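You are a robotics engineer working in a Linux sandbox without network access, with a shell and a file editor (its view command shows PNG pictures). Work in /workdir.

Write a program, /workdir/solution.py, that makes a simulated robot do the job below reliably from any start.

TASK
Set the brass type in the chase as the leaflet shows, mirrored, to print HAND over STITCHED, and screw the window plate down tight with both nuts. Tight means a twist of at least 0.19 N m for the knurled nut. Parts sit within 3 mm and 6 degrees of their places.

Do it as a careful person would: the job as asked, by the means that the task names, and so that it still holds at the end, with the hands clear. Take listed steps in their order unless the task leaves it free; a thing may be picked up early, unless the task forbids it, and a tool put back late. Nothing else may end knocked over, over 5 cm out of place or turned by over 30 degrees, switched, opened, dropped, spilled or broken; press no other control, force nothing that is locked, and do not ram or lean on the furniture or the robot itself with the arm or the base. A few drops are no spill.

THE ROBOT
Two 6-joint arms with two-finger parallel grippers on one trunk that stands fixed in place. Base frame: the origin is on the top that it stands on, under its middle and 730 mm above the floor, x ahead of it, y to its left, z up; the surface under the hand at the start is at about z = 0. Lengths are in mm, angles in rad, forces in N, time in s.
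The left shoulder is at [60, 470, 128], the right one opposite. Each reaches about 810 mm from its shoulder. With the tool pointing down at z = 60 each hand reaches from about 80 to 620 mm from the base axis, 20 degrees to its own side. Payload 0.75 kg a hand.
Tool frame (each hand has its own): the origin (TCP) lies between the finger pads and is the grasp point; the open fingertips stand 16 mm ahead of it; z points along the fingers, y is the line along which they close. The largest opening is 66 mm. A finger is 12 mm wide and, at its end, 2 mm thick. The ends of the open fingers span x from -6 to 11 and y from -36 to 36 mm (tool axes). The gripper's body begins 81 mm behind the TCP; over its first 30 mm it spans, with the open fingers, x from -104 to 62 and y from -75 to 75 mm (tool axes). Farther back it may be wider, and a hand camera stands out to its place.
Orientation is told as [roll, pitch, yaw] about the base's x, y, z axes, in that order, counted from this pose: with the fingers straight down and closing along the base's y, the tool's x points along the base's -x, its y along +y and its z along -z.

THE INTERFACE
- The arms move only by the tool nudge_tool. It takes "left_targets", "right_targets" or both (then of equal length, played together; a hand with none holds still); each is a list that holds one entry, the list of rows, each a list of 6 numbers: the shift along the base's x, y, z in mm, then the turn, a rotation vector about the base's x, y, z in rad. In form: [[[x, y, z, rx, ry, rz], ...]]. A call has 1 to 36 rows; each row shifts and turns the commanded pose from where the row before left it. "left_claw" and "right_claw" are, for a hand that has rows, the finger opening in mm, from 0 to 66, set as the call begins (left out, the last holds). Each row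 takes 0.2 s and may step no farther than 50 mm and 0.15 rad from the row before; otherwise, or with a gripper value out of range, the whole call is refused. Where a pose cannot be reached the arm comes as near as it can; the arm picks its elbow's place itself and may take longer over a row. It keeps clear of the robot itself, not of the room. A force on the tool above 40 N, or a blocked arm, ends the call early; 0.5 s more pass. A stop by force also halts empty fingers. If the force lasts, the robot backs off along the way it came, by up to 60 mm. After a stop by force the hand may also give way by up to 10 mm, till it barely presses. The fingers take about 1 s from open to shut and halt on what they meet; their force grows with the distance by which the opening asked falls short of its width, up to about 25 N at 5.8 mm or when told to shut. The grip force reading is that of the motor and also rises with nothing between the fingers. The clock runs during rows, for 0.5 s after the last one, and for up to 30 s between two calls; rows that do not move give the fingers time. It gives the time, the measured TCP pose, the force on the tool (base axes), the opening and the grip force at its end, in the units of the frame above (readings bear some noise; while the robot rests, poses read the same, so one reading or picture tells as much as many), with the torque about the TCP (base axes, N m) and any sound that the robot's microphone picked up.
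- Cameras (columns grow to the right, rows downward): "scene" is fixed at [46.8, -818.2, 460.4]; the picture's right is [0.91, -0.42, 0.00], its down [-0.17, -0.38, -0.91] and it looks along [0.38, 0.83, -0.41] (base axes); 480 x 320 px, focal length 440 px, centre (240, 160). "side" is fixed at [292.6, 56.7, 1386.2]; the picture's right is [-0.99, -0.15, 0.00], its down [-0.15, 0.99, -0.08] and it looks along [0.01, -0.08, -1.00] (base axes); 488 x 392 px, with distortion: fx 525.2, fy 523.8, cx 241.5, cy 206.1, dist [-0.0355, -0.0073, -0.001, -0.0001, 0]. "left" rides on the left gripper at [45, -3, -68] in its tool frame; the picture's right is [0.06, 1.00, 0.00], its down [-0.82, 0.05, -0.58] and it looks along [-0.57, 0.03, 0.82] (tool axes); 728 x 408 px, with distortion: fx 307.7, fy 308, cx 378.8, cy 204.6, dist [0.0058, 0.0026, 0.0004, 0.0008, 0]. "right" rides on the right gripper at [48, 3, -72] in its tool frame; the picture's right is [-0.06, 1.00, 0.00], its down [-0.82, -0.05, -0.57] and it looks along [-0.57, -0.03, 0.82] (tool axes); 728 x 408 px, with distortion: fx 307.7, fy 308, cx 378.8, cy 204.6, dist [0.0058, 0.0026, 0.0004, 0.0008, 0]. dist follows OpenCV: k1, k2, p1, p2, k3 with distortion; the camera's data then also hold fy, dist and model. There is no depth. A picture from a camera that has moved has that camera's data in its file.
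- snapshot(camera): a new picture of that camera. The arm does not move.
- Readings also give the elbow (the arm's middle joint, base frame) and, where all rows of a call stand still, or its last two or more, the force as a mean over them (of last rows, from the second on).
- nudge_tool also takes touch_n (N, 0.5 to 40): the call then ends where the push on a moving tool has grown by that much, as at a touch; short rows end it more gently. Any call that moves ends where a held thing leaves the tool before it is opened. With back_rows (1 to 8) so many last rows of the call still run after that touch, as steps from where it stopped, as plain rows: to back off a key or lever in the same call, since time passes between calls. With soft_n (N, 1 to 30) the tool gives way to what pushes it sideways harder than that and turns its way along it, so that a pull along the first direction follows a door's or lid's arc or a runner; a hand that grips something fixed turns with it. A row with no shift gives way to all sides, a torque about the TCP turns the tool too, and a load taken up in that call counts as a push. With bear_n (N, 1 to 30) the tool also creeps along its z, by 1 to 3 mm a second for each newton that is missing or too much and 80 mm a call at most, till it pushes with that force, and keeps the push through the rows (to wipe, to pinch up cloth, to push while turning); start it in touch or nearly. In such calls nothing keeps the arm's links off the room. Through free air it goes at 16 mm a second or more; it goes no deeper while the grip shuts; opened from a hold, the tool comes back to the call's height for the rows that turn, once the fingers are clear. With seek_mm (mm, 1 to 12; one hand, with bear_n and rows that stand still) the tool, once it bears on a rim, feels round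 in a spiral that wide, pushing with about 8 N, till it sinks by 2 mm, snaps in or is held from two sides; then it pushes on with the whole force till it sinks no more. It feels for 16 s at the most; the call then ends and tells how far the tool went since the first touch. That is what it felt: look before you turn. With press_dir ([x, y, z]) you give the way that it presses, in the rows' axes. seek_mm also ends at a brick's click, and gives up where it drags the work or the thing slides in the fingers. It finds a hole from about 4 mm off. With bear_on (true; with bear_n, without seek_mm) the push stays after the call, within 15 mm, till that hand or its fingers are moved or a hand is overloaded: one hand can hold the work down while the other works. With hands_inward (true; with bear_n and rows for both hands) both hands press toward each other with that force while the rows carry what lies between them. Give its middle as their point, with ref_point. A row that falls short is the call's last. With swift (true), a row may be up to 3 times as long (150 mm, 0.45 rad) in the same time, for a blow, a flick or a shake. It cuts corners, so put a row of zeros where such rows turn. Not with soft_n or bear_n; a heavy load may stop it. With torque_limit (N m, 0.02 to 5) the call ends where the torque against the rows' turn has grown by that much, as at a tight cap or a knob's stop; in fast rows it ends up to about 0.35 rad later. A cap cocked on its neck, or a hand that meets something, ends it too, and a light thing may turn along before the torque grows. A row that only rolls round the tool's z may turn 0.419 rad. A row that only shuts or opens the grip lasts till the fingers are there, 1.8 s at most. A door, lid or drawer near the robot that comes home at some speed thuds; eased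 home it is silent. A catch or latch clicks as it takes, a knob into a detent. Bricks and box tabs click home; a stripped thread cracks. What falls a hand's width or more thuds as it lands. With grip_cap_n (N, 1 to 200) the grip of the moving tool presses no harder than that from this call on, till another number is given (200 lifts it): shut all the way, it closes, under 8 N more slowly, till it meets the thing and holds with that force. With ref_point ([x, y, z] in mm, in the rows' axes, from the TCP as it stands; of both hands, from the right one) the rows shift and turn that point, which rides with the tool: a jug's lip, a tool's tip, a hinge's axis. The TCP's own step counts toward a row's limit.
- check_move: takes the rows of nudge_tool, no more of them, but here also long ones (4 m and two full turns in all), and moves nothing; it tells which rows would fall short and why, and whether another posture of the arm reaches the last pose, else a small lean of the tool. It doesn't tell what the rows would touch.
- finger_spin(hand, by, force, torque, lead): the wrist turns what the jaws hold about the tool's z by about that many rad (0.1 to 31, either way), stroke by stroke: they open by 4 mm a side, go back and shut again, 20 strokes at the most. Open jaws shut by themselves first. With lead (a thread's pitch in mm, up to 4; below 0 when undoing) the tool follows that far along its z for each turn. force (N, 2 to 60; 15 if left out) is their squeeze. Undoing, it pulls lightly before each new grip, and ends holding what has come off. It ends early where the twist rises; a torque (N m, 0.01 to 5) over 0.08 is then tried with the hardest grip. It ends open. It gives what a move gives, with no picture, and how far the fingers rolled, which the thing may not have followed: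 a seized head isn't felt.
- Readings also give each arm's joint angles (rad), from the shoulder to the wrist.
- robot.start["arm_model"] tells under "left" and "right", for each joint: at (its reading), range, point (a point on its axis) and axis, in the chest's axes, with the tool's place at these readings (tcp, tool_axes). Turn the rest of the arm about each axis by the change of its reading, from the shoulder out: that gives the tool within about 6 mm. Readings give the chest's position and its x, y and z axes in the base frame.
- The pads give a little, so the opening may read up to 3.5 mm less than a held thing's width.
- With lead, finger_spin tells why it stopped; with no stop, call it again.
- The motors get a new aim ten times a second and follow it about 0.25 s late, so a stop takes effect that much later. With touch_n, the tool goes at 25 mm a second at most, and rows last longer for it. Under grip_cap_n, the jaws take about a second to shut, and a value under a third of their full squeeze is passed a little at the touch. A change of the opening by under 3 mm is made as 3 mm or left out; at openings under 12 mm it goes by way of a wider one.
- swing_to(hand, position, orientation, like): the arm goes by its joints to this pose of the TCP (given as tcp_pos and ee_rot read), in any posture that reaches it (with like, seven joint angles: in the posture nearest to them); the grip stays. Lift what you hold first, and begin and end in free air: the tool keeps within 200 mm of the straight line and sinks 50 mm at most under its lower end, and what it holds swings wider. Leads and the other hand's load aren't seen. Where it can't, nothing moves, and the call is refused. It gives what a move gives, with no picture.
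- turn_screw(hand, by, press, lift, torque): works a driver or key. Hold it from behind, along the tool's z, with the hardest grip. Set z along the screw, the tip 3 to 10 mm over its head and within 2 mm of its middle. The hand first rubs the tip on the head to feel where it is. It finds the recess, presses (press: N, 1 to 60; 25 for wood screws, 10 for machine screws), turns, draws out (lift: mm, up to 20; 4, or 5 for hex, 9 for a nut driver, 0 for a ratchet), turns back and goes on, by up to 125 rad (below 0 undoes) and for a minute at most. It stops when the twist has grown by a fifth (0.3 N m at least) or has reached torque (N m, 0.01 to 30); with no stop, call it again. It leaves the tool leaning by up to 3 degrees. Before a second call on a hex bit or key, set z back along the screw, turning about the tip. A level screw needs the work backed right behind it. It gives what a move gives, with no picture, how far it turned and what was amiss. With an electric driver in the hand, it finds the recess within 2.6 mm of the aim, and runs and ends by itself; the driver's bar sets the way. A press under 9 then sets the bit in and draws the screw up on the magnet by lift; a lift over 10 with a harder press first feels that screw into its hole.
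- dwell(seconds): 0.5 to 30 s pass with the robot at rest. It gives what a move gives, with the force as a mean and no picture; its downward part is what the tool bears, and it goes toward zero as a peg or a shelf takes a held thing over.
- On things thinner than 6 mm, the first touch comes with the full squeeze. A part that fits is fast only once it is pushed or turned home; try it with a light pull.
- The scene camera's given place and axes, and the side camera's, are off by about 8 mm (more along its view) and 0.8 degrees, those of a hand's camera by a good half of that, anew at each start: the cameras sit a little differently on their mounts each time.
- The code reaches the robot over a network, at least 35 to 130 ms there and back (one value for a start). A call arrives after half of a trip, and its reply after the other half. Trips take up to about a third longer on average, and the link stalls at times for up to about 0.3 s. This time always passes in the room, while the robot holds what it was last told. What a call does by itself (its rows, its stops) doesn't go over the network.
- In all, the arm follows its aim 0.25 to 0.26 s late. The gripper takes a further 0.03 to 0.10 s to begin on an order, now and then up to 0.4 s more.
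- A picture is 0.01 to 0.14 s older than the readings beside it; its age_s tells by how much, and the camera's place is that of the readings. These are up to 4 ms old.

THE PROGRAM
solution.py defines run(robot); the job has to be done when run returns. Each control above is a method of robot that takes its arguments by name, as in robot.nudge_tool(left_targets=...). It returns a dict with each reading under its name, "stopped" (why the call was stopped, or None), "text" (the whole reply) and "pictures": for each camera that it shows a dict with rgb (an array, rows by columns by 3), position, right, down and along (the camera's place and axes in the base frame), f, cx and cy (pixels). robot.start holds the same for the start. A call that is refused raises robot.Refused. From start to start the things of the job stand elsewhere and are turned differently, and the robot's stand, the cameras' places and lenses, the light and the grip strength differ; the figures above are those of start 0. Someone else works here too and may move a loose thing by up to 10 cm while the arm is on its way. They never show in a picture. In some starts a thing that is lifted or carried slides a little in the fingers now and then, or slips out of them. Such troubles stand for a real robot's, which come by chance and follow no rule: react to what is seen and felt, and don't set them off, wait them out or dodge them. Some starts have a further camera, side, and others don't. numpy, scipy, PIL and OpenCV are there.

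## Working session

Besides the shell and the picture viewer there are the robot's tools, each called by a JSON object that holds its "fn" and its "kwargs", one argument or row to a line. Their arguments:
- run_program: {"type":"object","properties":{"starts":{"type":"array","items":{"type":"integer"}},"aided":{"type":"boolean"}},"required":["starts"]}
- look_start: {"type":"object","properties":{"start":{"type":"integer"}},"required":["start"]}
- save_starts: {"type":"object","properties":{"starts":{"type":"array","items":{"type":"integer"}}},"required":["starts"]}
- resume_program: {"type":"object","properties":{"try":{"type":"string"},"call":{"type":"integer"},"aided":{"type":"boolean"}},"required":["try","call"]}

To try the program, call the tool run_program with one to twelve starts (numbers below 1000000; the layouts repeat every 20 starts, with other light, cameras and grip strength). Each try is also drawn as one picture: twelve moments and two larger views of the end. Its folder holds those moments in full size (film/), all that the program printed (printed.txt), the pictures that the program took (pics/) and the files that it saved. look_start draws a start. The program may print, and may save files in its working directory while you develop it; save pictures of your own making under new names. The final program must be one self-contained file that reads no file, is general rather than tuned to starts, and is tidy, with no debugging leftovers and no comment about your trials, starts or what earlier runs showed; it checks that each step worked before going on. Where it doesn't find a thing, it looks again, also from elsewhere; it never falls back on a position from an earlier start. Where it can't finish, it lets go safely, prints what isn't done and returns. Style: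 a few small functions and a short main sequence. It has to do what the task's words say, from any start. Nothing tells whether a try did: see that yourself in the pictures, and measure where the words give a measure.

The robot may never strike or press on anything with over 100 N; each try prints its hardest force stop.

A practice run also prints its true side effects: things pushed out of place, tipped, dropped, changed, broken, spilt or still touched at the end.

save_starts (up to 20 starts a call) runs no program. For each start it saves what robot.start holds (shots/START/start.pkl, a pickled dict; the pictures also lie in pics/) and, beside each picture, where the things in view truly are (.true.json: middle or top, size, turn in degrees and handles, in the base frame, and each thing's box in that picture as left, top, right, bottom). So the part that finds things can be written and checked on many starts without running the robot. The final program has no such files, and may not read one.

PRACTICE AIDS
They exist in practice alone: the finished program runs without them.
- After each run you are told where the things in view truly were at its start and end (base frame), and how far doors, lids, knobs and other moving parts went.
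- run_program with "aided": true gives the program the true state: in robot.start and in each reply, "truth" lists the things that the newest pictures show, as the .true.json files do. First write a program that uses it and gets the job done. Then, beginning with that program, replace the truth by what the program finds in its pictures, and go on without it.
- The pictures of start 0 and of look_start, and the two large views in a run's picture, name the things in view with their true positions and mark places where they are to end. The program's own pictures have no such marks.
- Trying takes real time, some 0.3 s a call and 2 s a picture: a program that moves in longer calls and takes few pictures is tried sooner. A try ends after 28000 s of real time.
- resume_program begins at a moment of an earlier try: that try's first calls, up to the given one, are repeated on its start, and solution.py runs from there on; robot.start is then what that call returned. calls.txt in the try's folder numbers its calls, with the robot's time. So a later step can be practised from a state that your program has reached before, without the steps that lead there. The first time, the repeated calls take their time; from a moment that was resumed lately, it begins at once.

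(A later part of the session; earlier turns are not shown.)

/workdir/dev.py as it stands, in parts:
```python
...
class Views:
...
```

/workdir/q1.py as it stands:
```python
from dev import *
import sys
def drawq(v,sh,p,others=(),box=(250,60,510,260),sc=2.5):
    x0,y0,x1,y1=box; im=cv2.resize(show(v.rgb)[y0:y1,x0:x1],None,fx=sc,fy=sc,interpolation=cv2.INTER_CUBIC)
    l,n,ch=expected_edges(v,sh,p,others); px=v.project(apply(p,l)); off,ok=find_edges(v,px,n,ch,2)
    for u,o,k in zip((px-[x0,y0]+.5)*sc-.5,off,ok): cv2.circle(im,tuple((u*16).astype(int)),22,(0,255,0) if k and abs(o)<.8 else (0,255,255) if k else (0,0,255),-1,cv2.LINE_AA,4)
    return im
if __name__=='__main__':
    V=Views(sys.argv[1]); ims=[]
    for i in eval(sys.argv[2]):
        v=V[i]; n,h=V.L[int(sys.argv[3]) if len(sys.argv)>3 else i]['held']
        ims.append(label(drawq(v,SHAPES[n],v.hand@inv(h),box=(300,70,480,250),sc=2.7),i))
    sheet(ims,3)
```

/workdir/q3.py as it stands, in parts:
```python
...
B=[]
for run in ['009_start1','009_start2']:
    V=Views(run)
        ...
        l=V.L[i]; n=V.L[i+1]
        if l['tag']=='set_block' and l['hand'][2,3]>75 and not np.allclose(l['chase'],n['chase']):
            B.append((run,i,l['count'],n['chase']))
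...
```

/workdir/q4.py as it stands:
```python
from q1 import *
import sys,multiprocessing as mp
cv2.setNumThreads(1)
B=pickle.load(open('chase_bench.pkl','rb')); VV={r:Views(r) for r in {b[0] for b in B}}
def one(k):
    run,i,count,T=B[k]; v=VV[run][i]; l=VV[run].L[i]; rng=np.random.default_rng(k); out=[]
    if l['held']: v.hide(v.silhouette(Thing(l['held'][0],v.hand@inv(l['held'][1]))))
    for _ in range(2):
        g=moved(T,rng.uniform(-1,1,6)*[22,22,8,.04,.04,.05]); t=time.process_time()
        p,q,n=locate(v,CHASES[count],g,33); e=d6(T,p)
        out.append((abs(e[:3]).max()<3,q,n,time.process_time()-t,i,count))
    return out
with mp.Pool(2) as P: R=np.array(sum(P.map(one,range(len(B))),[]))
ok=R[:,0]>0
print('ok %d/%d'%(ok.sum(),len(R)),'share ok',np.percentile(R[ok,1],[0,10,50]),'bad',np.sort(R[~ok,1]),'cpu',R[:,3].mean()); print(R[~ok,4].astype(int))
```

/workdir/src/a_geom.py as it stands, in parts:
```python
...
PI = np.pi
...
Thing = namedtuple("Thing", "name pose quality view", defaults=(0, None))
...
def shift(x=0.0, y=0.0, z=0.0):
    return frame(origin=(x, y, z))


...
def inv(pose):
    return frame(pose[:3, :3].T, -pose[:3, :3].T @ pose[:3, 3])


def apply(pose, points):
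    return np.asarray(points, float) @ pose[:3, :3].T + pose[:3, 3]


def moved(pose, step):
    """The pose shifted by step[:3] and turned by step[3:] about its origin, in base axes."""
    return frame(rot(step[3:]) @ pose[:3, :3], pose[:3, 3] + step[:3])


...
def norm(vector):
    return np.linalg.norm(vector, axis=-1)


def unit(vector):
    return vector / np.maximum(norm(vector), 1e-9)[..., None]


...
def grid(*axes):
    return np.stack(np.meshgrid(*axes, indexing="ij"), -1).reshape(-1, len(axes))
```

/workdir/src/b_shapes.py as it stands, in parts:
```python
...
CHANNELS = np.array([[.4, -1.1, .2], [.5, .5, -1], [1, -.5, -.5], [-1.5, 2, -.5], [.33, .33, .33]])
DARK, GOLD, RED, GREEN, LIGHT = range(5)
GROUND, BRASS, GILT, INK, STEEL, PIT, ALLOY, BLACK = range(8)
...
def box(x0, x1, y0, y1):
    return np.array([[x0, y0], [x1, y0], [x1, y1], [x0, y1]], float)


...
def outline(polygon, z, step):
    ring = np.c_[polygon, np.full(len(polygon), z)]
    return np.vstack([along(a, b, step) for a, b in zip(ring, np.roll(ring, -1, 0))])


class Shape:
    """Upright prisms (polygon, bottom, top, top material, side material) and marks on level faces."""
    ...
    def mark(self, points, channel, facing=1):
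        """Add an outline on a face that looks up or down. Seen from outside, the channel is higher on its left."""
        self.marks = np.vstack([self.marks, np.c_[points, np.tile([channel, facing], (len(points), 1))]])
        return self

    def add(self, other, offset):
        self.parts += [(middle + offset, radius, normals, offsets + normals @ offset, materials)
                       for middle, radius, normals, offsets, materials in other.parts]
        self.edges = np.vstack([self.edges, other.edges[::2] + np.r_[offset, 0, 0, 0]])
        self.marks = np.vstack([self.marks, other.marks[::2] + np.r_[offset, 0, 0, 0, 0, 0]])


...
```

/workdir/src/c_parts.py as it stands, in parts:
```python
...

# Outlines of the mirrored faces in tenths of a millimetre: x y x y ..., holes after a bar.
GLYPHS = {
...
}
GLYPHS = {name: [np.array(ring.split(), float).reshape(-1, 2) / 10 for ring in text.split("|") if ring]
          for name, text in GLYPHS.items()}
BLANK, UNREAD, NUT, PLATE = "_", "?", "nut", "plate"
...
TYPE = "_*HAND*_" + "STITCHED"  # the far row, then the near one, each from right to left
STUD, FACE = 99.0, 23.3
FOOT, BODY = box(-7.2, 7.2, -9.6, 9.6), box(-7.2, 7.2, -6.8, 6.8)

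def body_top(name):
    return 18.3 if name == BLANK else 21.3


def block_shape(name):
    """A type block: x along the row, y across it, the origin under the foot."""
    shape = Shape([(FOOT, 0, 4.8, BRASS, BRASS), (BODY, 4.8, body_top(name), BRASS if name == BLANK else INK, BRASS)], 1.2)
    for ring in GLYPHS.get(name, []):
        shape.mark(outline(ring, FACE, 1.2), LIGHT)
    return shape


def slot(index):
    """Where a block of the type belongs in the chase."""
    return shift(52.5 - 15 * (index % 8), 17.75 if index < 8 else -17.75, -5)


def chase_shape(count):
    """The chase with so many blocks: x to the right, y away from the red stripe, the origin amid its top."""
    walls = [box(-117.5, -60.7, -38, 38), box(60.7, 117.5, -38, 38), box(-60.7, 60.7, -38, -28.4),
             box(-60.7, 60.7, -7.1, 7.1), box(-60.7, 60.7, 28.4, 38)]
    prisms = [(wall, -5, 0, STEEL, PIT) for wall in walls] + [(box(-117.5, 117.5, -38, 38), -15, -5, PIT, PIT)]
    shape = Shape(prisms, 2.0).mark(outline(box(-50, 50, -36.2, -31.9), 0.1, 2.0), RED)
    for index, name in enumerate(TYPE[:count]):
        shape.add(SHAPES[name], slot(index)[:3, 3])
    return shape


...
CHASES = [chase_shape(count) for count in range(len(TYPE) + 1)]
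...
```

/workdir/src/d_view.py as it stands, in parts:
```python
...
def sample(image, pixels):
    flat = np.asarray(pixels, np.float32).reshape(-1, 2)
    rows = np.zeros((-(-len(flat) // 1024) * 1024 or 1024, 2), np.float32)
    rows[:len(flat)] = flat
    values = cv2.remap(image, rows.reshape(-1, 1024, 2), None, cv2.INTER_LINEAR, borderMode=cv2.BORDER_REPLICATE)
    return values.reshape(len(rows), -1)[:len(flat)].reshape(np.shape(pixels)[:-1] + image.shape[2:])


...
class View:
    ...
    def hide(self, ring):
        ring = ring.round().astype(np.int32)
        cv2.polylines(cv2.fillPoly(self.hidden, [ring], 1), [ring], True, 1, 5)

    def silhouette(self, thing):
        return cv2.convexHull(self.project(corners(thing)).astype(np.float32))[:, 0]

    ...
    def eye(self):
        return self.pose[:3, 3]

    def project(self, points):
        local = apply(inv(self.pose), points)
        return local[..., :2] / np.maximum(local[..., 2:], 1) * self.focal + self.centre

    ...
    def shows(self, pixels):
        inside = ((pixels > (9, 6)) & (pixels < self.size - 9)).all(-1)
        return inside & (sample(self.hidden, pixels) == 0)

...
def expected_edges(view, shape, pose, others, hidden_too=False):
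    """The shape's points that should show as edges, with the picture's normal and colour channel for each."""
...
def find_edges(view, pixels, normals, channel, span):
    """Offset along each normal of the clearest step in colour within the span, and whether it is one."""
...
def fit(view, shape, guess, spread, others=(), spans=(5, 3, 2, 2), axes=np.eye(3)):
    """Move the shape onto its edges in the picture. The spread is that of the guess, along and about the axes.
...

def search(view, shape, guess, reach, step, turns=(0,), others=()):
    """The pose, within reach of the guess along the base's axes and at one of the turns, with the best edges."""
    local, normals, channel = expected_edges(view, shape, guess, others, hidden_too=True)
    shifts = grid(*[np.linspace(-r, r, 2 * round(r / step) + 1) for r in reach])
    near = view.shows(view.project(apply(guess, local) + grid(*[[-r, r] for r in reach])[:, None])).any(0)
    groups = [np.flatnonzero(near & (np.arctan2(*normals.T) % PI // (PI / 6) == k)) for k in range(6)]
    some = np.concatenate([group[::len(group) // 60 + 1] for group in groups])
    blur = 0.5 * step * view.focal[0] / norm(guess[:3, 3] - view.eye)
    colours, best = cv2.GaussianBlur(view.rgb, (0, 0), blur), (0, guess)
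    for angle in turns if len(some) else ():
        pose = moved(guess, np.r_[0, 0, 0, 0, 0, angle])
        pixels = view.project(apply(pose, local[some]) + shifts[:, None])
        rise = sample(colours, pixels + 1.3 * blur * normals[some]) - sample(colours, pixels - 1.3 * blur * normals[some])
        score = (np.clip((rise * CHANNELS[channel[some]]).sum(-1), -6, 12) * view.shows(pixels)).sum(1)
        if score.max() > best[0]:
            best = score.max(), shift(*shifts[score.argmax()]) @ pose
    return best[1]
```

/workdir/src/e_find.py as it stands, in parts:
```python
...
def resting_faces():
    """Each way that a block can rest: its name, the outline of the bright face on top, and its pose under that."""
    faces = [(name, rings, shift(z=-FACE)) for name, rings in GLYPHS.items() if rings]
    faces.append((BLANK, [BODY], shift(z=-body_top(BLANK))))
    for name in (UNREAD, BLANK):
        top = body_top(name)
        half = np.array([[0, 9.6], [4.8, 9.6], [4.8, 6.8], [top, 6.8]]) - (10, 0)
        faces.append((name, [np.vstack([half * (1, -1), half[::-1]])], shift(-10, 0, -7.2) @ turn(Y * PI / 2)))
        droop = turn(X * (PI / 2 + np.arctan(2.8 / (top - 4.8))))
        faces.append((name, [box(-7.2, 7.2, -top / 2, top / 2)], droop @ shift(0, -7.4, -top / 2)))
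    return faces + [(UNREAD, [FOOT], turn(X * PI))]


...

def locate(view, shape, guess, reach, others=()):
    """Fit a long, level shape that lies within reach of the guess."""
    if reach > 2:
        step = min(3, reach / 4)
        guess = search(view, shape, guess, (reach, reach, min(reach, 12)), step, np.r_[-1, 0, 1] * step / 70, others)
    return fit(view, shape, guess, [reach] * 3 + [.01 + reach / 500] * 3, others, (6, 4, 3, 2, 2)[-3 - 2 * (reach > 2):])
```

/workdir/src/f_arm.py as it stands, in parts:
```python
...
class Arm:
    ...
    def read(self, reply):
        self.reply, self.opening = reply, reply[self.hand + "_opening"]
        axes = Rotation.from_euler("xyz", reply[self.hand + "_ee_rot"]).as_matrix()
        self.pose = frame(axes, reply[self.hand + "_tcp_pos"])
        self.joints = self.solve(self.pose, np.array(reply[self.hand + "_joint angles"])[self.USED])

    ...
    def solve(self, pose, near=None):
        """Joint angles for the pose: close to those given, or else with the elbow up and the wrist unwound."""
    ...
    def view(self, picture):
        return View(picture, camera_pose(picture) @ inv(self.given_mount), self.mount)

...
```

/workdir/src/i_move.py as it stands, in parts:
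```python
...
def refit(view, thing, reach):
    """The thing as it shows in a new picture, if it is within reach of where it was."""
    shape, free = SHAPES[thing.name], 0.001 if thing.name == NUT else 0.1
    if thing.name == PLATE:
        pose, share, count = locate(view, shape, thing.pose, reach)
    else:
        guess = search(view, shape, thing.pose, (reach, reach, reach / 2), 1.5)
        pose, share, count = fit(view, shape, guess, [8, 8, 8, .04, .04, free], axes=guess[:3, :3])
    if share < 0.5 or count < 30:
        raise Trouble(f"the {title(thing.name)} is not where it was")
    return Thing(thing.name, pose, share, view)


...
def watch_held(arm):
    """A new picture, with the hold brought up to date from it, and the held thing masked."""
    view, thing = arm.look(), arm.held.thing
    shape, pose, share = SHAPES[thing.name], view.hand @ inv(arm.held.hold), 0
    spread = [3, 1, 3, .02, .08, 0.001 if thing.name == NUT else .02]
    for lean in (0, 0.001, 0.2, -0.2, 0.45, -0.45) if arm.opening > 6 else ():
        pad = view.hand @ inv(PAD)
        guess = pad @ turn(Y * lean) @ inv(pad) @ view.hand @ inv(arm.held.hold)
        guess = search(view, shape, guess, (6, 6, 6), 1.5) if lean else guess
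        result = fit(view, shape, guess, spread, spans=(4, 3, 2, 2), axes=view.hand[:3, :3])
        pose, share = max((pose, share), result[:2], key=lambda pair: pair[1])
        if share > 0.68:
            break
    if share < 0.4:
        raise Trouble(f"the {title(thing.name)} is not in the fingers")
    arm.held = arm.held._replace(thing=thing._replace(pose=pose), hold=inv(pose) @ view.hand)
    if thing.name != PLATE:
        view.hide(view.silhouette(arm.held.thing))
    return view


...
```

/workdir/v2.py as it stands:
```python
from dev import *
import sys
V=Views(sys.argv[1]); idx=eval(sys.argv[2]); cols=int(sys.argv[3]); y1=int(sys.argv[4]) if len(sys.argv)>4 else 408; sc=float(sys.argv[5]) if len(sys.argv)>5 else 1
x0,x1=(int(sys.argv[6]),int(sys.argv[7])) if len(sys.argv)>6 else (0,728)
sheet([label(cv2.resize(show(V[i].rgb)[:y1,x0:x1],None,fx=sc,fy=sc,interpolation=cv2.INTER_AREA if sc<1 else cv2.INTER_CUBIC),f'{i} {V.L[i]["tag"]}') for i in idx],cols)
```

```bash
cd /workdir && cat > q5.py <<'E'
# linear refinement of the chase+type model over many views
from q1 import *
import multiprocessing as mp
cv2.setNumThreads(1)
P=dict(L=117.5,W=38,end=60.7,out=28.4,inn=7.1,row=17.75,foot=9.6,body=6.8,fh=4.8,top=21.3,blank=18.3,face=23.3)
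try: P.update(eval(open('P.txt').read()))
except Exception: pass
names='L W end out inn s0 s1 sx row foot body fh top blank face gsc pitch floor bx b0 b1 b2 b3 b4'.split()
def basis(l,ch):
    x,y,z=l.T; near=lambda a,b,t=.05:abs(a-b)<t; sx,sy=np.sign(x),np.sign(y); D=np.zeros((len(l),3,len(names))); k=names.index
    ry=abs(y)-P['row']; blk=(abs(ry)<P['foot']+.05)&(abs(x)<P['end']-.1); idx=np.clip(np.round((52.5-x)/15),0,7); rx=x-(52.5-15*idx)
    D[:,0,k('L')]=sx*near(abs(x),P['L']); D[:,1,k('W')]=sy*near(abs(y),P['W']); D[:,0,k('end')]=sx*near(abs(x),P['end'])
    D[:,1,k('out')]=sy*near(abs(y),P['out']); D[:,1,k('inn')]=sy*near(abs(y),P['inn'])
    st=ch==RED; D[:,1,k('s0')]=st&(y<-35); D[:,1,k('s1')]=st&(y>-33); D[:,0,k('sx')]=sx*(st&(abs(x)>49.9))
    D[:,1,k('row')]=sy*blk; D[:,1,k('foot')]=sy*np.sign(ry)*(blk&near(abs(ry),P['foot'])); D[:,1,k('body')]=sy*np.sign(ry)*(blk&near(abs(ry),P['body']))
    for n in 'fh top blank face'.split(): D[:,2,k(n)]=blk&near(z+5,P[n])
    g=blk&near(z+5,P['face']); D[:,0,k('gsc')]=g*rx/5.3; D[:,1,k('gsc')]=g*sy*ry/5.3
    D[:,0,k('pitch')]=blk*(3.5-idx); D[:,0,k('bx')]=blk; D[:,2,k('floor')]=~blk&near(z,-5)
    return D
def one(a):
    run,i,count,T=a; v=VV[run][i]; l=VV[run].L[i]
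    if l['held']: v.hide(v.silhouette(Thing(l['held'][0],v.hand@inv(l['held'][1]))))
    else: count+=1
    T,q,n=locate(v,CHASES[count],T,2); loc,nor,ch=expected_edges(v,CHASES[count],T,[]); pts=apply(T,loc); px=v.project(pts); off,ok=find_edges(v,px,nor,ch,2)
    sl=np.stack([((v.project(pts+.1*a)-px)*nor).sum(1) for a in (X,Y,Z)],1)*10
    J=np.einsum('ni,nik->nk',sl@T[:3,:3],basis(loc,ch))
    for c in range(5): J[:,names.index('b%d'%c)]=ch==c
    ok&=abs(off)<1.9
    return np.c_[sl,np.cross(pts-T[:3,3],sl)][ok],J[ok],off[ok],q
B=[];VV={}
for run in ['009_start1','009_start2']:
    V=VV[run]=Views(run)
    for i in range(20,len(V)-1):
        l=V.L[i]; n=V.L[i+1]
        if l['tag']=='set_block' and l['hand'][2,3]>62 and not np.allclose(l['chase'],n['chase']) and i not in range(146,250): B.append((run,i,l['count'],n['chase']))
with mp.Pool(2) as Pl: R=Pl.map(one,B)
print(len(R),'share',np.percentile([r[3] for r in R],[5,25,50,75]))
for sel,tag in ((R,'all'),([r for r,b in zip(R,B) if VV[b[0]].L[b[1]]['h']=='left'],'left'),([r for r,b in zip(R,B) if VV[b[0]].L[b[1]]['h']=='right'],'right')):
    x=np.zeros(len(names)); W=[np.ones(len(r[2])) for r in sel]
    for it in range(6):
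        H=np.diag([1e6 if n in('W',) else 3 for n in names]).astype(float); g=np.zeros(len(names)); 
        for (A,J,o,_),w in zip(sel,W):
            S=np.linalg.inv((A.T*w)@A+1e-3*np.eye(6)); Jr=J-A@S@(A.T*w)@J; orr=o-A@S@(A.T*w)@o; H+=(Jr.T*w)@Jr; g+=(Jr.T*w)@orr
        x=np.linalg.solve(H,g); E=[]
        for j,((A,J,o,_),w) in enumerate(zip(sel,W)):
            e=o-J@x; e-=A@np.linalg.solve((A.T*w)@A+1e-3*np.eye(6),(A.T*w)@e); W[j]=1/(1+(e/.5)**2); E.append(e)
    print(tag,' '.join('%s %+.2f'%(n,a) for n,a in zip(names,x)),'mad',np.median(abs(np.concatenate(E))))
E
OMP_NUM_THREADS=1 python3 q5.py; python3 - <<'E'
import json,glob
for s in (0,1,7,12):
    t=json.load(open(sorted(glob.glob(f'/workdir/shots/{s}/pics/*scene.true.json'))[0])); t=t if isinstance(t,list) else t.get('things',t)
    print([(x['name'][:10],x['size']) for x in t][:3], t[-1])
E
```

```text
110 share [0.62 0.65 0.7  0.76]
all L +0.10 W +0.00 end +0.18 out +0.17 inn +0.04 s0 -0.32 s1 -0.37 sx -0.10 row +0.30 foot +0.21 body +0.13 fh +0.70 top -0.61 blank +0.08 face -0.29 gsc +0.11 pitch +0.01 floor +3.85 bx +0.38 b0 +0.00 b1 +0.22 b2 -0.02 b3 +0.29 b4 +0.13 mad 0.2280892145429736
left L +0.43 W -0.00 end +0.23 out +0.17 inn -0.02 s0 -0.35 s1 -0.35 sx -0.18 row +0.20 foot +0.34 body +0.13 fh +0.77 top -0.58 blank +0.09 face -0.26 gsc +0.13 pitch +0.06 floor +3.49 bx +0.28 b0 +0.00 b1 +0.22 b2 +0.03 b3 +0.18 b4 +0.12 mad 0.22900248249956057
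right L +0.20 W +0.00 end +0.24 out +0.20 inn +0.08 s0 -0.33 s1 -0.42 sx +0.44 row +0.37 foot +0.19 body +0.13 fh +0.42 top -0.73 blank +0.07 face -0.42 gsc +0.12 pitch +0.02 floor +2.47 bx +0.48 b0 +0.00 b1 +0.30 b2 -0.06 b3 +0.44 b4 +0.13 mad 0.21050020530146973
[('type chase', [235.0, 76.0, 28.0]), ('letter a b', [15.0, 20.0, 23.0]), ('letter c b', [15.0, 20.0, 23.0])] {'name': 'lozenge block', 'centre': [427.0, -363.0, 27.0], 'size': [15.0, 20.0, 23.0], 'yaw': -58.0, 'tilt': 0, 'foot_top_z': [15.0, 38.0], 'box': [323, 243, 336, 262]}
[('type chase', [235.0, 76.0, 28.0]), ('letter a b', [15.0, 20.0, 23.0]), ('letter c b', [15.0, 20.0, 23.0])] {'name': 'lozenge block', 'centre': [378.0, -269.0, 27.0], 'size': [15.0, 20.0, 23.0], 'yaw': 139.0, 'tilt': 0, 'foot_top_z': [15.0, 38.0], 'box': [290, 249, 306, 269]}
[('type chase', [235.0, 76.0, 28.0]), ('letter a b', [15.0, 20.0, 23.0]), ('letter c b', [15.0, 20.0, 23.0])] {'name': 'lozenge block', 'centre': [329.0, -331.0, 9.0], 'size': [15.0, 20.0, 23.0], 'yaw': -68.0, 'tilt': 101, 'foot_top_z': [-3.0, 21.0], 'box': [232, 284, 250, 303]}
[('type chase', [235.0, 76.0, 28.0]), ('letter a b', [15.0, 20.0, 23.0]), ('letter c b', [15.0, 20.0, 23.0])] {'name': 'lozenge block', 'centre': [235.0, -338.0, 7.0], 'size': [15.0, 20.0, 23.0], 'yaw': 80.0, 'tilt': 90, 'foot_top_z': [0.0, 15.0], 'box': [207, 270, 224, 288]}
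```

```bash
cd /workdir && cp -r src src_009 && python3 - <<'E'
import re
def sub(f,a,b,n=1):
    s=open(f).read(); assert a in s,(f,a); open(f,'w').write(s.replace(a,b) if n==0 else s.replace(a,b,n))
c='src/c_parts.py'
sub(c,'reshape(-1, 2) / 10 for','reshape(-1, 2) / 9.8 for')
sub(c,'# Outlines of the mirrored faces in tenths of a millimetre','# Outlines of the mirrored faces in about tenths of a millimetre')
sub(c,'STUD, FACE = 99.0, 23.3\nFOOT, BODY = box(-7.2, 7.2, -9.6, 9.6), box(-7.2, 7.2, -6.8, 6.8)','STUD, FACE = 99.0, 23.1\nFOOT, BODY = box(-7.35, 7.35, -9.8, 9.8), box(-7.35, 7.35, -6.95, 6.95)')
sub(c,'return 18.3 if name == BLANK else 21.3','return 18.5 if name == BLANK else 20.9')
sub(c,'''def block_shape(name):''','''def block_shape(name, stretch=1.0):''')
sub(c,'''    shape = Shape([(FOOT, 0, 4.8, BRASS, BRASS), (BODY, 4.8, body_top(name), BRASS if name == BLANK else INK, BRASS)], 1.2)''',
'''    shape = Shape([(FOOT * (stretch, 1), 0, 5.2, BRASS, BRASS),
                   (BODY * (stretch, 1), 5.2, body_top(name), BRASS if name == BLANK else INK, BRASS)], 1.2)''')
sub(c,'shift(52.5 - 15 * (index % 8), 17.75 if index < 8 else -17.75, -5)','shift(52.9 - 15 * (index % 8), 18 if index < 8 else -18, -5)')
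s=open(c).read(); a=s.index('    walls = ['); b=s.index('    return shape\n\n\ndef plate_shape')
s=s[:a]+'''    walls = [box(-117.6, -60.9, -38, 38), box(60.9, 117.6, -38, 38), box(-60.9, 60.9, -38, -28.6),
             box(-60.9, 60.9, -7.2, 7.2), box(-60.9, 60.9, 28.6, 38)]
    prisms = [(wall, -5, 0, STEEL, PIT) for wall in walls] + [(box(-117.6, 117.6, -38, 38), -15, -5, PIT, PIT)]
    shape = Shape(prisms, 2.0).mark(outline(box(-50, 50, -36.5, -32.2), 0.1, 2.0), RED)
    shape.edges = shape.edges[shape.edges[:, 2] == 0]
    for index, name in enumerate(TYPE[:count]):
        shape.add(block_shape(name, 1.021), slot(index)[:3, 3])
'''+s[b:]
open(c,'w').write(s)
e='src/e_find.py'
sub(e,'[[0, 9.6], [4.8, 9.6], [4.8, 6.8], [top, 6.8]]','[[0, 9.8], [5.2, 9.8], [5.2, 6.95], [top, 6.95]]')
sub(e,'shift(-10, 0, -7.2)','shift(-10, 0, -7.35)')
sub(e,'np.arctan(2.8 / (top - 4.8))','np.arctan(2.9 / (top - 5.2))')
sub(e,'box(-7.2, 7.2, -top / 2, top / 2)], droop @ shift(0, -7.4','box(-7.35, 7.35, -top / 2, top / 2)], droop @ shift(0, -7.5')
s=open(e).read(); a=s.index('def locate(')
s=s[:a]+'''def locate(view, shape, guess, reach, others=()):
    """Fit a long, level shape that lies within reach of the guess."""
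    spread, step = [reach] * 3 + [.01 + reach / 500] * 3, min(3, reach / 4)
    if reach <= 2:
        return fit(view, shape, guess, spread, others, (3, 2, 2))
    guesses = search(view, shape, guess, (reach, reach, min(reach, 12)), step, np.r_[-1, 0, 1] * step / 70, others)
    results = [fit(view, shape, guess, spread, others, (6, 4, 3)) for guess in guesses[:1 + 3 * (reach > 12)]]
    return fit(view, shape, max(results, key=lambda result: result[1] * result[2])[0], spread, others, (3, 2, 2))
'''
open(e,'w').write(s)
d='src/d_view.py'
s=open(d).read(); a=s.index('def search(')
s=s[:a]+'''def search(view, shape, guess, reach, step, turns=(0,), others=()):
    """The few poses, within reach of the guess along the base's axes and at one of the turns, with the best edges."""
    local, normals, channel = expected_edges(view, shape, guess, others, hidden_too=True)
    shifts = grid(*[np.linspace(-r, r, 2 * round(r / step) + 1) for r in reach])
    near = view.shows(view.project(apply(guess, local) + grid(*[[-r, r] for r in reach])[:, None])).any(0)
    groups = [np.flatnonzero(near & (np.arctan2(*normals.T) % PI // (PI / 6) == k)) for k in range(6)]
    some = np.concatenate([group[::len(group) // 60 + 1] for group in groups])
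    if not len(some):
        return [guess]
    blur = 0.5 * step * view.focal[0] / norm(guess[:3, 3] - view.eye)
    colours, scores, best = cv2.GaussianBlur(view.rgb, (0, 0), blur), [], []
    poses = [moved(guess, np.r_[0, 0, 0, 0, 0, angle]) for angle in turns]
    for pose in poses:
        pixels = view.project(apply(pose, local[some]) + shifts[:, None])
        rise = sample(colours, pixels + 1.3 * blur * normals[some]) - sample(colours, pixels - 1.3 * blur * normals[some])
        scores.append((np.clip((rise * CHANNELS[channel[some]]).sum(-1), -8, 10) * view.shows(pixels)).sum(1))
    scores, ray = np.array(scores), unit(guess[:3, 3] - view.eye)
    for _ in range(4):
        angle, k = np.unravel_index(scores.argmax(), scores.shape)
        best.append(shift(*shifts[k]) @ poses[angle])
        scores[:, norm(np.cross(shifts - shifts[k], ray)) < 2.5 * step] = -np.inf
    return best
'''
open(d,'w').write(s)
i='src/i_move.py'
sub(i,'(reach, reach, reach / 2), 1.5)','(reach, reach, reach / 2), 1.5)[0]')
sub(i,'(6, 6, 6), 1.5) if','(6, 6, 6), 1.5)[0] if')
E
OMP_NUM_THREADS=1 python3 q4.py; echo "dict(L=117.6,end=60.9,out=28.6,inn=7.2,row=18,foot=9.8,body=6.95,fh=5.2,top=20.9,blank=18.5,face=23.1)" > P.txt; sed -i 's/52.5/52.9/g' q5.py;  OMP_NUM_THREADS=1 python3 q5.py
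```

```text
ok 84/84 share ok [0.66 0.7  0.79] bad [] cpu 0.4336937824047619
[]
110 share [0.67 0.72 0.77 0.8 ]
all L -0.11 W -0.00 end -0.11 out -0.03 inn -0.08 s0 -0.03 s1 -0.07 sx -0.26 row +0.04 foot +0.03 body -0.01 fh +0.56 top -0.12 blank -0.22 face +0.00 gsc -0.02 pitch -0.08 floor +0.00 bx +0.14 b0 +0.00 b1 +0.19 b2 -0.01 b3 +0.24 b4 +0.10 mad 0.2139438303646595
left L +0.52 W -0.00 end +0.06 out +0.05 inn -0.13 s0 -0.14 s1 -0.13 sx -0.22 row -0.01 foot +0.19 body +0.00 fh +1.08 top -0.26 blank -0.23 face -0.14 gsc +0.00 pitch +0.03 floor +0.00 bx +0.27 b0 +0.00 b1 +0.24 b2 +0.04 b3 +0.30 b4 +0.05 mad 0.2134926346560923
right L -0.17 W -0.00 end -0.15 out -0.06 inn -0.04 s0 +0.03 s1 -0.05 sx +0.23 row +0.07 foot -0.03 body -0.03 fh +0.15 top -0.31 blank -0.33 face -0.13 gsc -0.02 pitch -0.08 floor +0.00 bx +0.15 b0 +0.00 b1 +0.26 b2 -0.05 b3 +0.22 b4 +0.10 mad 0.19719538835151873
```

```bash
cd /workdir && cat e2.py; cut -c1-260 runs/008*/printed.txt | tail -50
```

```text
def run(robot):
    try: main(robot)
    finally: save()

def txt(r): return [l for l in r["text"].split("\n") if not l.startswith(("left_", "right_", "chest", "time", "left joints", "right joints"))]

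def main(robot):
    arms = L, R = [Arm(robot, h) for h in HANDS]
    for a in arms:
        a.mount, q = find_mount(a.view(robot.start["pictures"][a.hand]), a.opening); print(a.mount[:3, 3], q)
    C = upright(299, -7, 31, -PI / 2)
    R.swing(upright(230, -380, 250, 0)); L.swing(upright(250, 200, 250, 0))
    L.go(upright(300, 0, 150, -0.9))
    for k in range(7):
        if k: L.send([L.aim @ turn(Z * (0.7 if k < 4 else -1.4))])
        v = L.look("axis"); g = search(v, CHASE, C, (15, 15, 6), 3, np.radians([-3, 0, 3])); P, q, n = fit(v, CHASE, g, [20, 20, 20, .06, .06, .1], spans=(8, 5, 3, 2, 2)); print("axis", d6(np.eye(4), P), q, n, L.joints * 1000)
    L.swing(upright(250, 200, 200, 0))
    N = shift(114, 219, 6); hold = shift(1, 0, 13)
    for up in (70, 30, 16):
        L.go(shift(z=up) @ N @ hold, opening=44); L.settle(shift(z=up) @ N @ hold, 1.5, 2); v = L.look("near")
        P, q, n = fit(v, NUT, search(v, NUT, N, (12, 12, 6), 2), [10, 10, 10, .02, .02, .001]); print("  near", d6(N, P), q, n, "hand", d6(P @ hold, v.hand)); N = P
    L.go(N @ hold, pace=10); L.settle(N @ hold, 0.8, 3); v = L.look("at")
    P, q, n = fit(v, NUT, N, [10, 10, 10, .02, .02, .001]); print("  at", d6(N, P), q, n, "hand", d6(P @ hold, v.hand))
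    L.grip(0); print("  op", L.opening); L.look("shut")
    L.go(shift(z=75) @ L.pose); v = L.look("held")
    P, q, n = fit(v, NUT, search(v, NUT, v.hand @ inv(hold), (3, 3, 3), 1), [3, 3, 3, .03, .03, .001]); held = inv(v.hand) @ P; print("  held", d6(np.eye(4), held), q, n)
    stud = shift(-STUD, 0, 13 + 4.5) @ turn(Z * PI / 2)
    def where(dx, dy, dz): return C @ shift(dx, dy, dz) @ stud @ inv(held)
    def see(tag):
        nonlocal C, held
        v = L.look(tag); P, q1, n1 = fit(v, NUT, v.hand @ held, [1, 1, 1, .02, .02, .001], spans=(3, 2, 2)); held = inv(v.hand) @ P
        g = search(v, CHASE, C, (6, 6, 3), 1.5, np.radians([-1.5, 0, 1.5]), [(NUT, P)]) if tag in ("high",) else C
        C, q, n = fit(v, CHASE, g, [3, 3, 3, .02, .02, .02], [(NUT, P)])
        print("  ", tag, "nut on stud", d6(C @ stud, P), "q %.2f %d %.2f %d" % (q, n, q1, n1), "C", d6(np.eye(4), C))
    L.go(where(0, 0, 50)); see("high")
    L.go(where(0, 0, 20)); see("high")
    L.go(where(0, 0, 5)); L.settle(where(0, 0, 5)); see("low")
    L.settle(where(0, 0, 4), 0.6); see("low")
    L.go(where(0, 0, -3), pace=3); see("down")
    L.push(where(0, 0, -6), pace=3); see("down")
    for k in range(4):
        z = L.pose[2, 3]; r = robot.finger_spin(hand="left", by=12.0, lead=1.0, torque=0.3); L.read(r); print(txt(r), r["time"], L.pose[:3, 3], L.opening, L.joints[5], r["left_moment"]); L.look("spun")
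[-47.02  -0.66  67.29] 0.9878048780487805
[-47.49   3.37  70.55] 0.9878048780487805
axis [297.78  -8.52  32.38  -0.53   0.08 -89.31] 0.8365758754863813 430 [1101.09  645.02  875.41    2.61 1623.6   198.3 ]
axis [298.25  -8.33  31.36  -0.2   -0.65 -88.83] 0.9631490787269682 575 [1101.83  656.77  854.34    3.33 1635.78  886.11]
axis [299.11  -7.75  31.31  -0.28  -1.21 -88.9 ] 0.9021113243761996 470 [1101.55  656.06  856.28    3.99 1634.27 1588.86]
axis [298.81  -8.49  33.09  -0.86  -1.6  -89.01] 0.7158081705150977 403 [1102.1   657.46  854.13    0.95 1635.95 2286.24]
axis [297.86  -8.34  31.46  -0.06  -1.03 -89.28] 0.9546218487394958 568 [1101.67  660.6   844.21    2.   1642.19  901.87]
axis [298.08  -6.83  33.35   0.72   0.4  -89.31] 0.7705544933078394 403 [1101.88  659.56  847.41    3.13 1639.58 -502.84]
axis [298.44  -7.31  31.15   0.76  -0.55 -89.39] 0.6797385620915033 416 [ 1101.69   659.86   847.87    -0.4   1639.07 -1898.27]
  near [-0.68 -0.51  1.5  -0.1  -0.33 -0.  ] 0.7909090909090909 87 hand [ 1.04  0.57 68.78  0.01  0.23 -0.13]
  near [ 1.45 -0.    0.02 -0.1  -0.11  0.  ] 0.8130841121495327 87 hand [ 0.8  -1.44 30.8  -0.05  0.39  0.1 ]
  near [-0.43  0.27 -0.87 -0.34 -0.01  0.  ] 0.7946428571428571 89 hand [ 0.85 -0.83 18.32  0.31 -0.02 -0.03]
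  at [ 0.29  0.42  0.28  0.36  0.22 -0.  ] 0.6216216216216216 69 hand [-0.17  0.18 -0.61 -0.42 -0.05 -0.21]
  op 24.7
  held [ -0.71   0.06 -13.11   0.09   0.17   0.  ] 0.5526315789473685 42
   high nut on stud [-2.37  0.59 50.57  1.5   0.52 -0.84] q 0.91 359 0.69 52 C [302.03  -8.4   31.93  -0.92  -1.46 -89.33]
   high nut on stud [ 2.81  0.8  17.75 -0.06  0.32  0.31] q 0.89 195 0.65 49 C [300.32  -7.07  30.9   -0.52  -1.38 -89.32]
   low nut on stud [ 0.98  0.26  2.63 -0.34  0.87 -0.03] q 0.72 212 0.62 47 C [299.8   -6.95  31.78   0.38  -1.85 -89.39]
   low nut on stud [-1.66  0.18  3.48  0.46  0.28 -0.01] q 0.77 179 0.61 44 C [299.95  -7.    32.23   0.1   -2.07 -89.54]
   down nut on stud [-0.62  0.63  0.52  0.82  0.44 -0.08] q 0.69 167 0.69 50 C [299.49  -7.17  32.87  -0.19  -2.18 -89.47]
   down nut on stud [-0.2   0.11  1.38  0.58  2.01  0.02] q 0.63 154 0.69 48 C [299.49  -6.98  33.     0.74  -4.11 -89.54]
['fingers rolled: 9.948', 'strokes: 4', 'stopped: the grip shut on nothing'] 116.6 [300.4  90.2  69.2] 0.0 0.5234099984157876 [0.12, 0.1, -0.01]
['fingers rolled: 0.0', 'strokes: 0', 'stopped: the jaws are shut, and hold nothing'] 118.7 [300.3  90.3  68.9] 0.0 0.5236185084096125 [0.07, 0.09, 0.03]
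['fingers rolled: 0.0', 'strokes: 0', 'stopped: the jaws are shut, and hold nothing'] 120.9 [300.   90.5  68.7] 0.0 0.5239710796850648 [0.04, 0.06, 0.03]
['fingers rolled: 0.0', 'strokes: 0', 'stopped: the jaws are shut, and hold nothing'] 123.1 [300.   90.6  68.5] 0.0 0.5238574862270333 [0.06, 0.1, 0.02]
```

```bash
cd /workdir && python3 v2.py 008 "range(11,23)" 4 300 1.2 220 540
```

```text
(no output)
```

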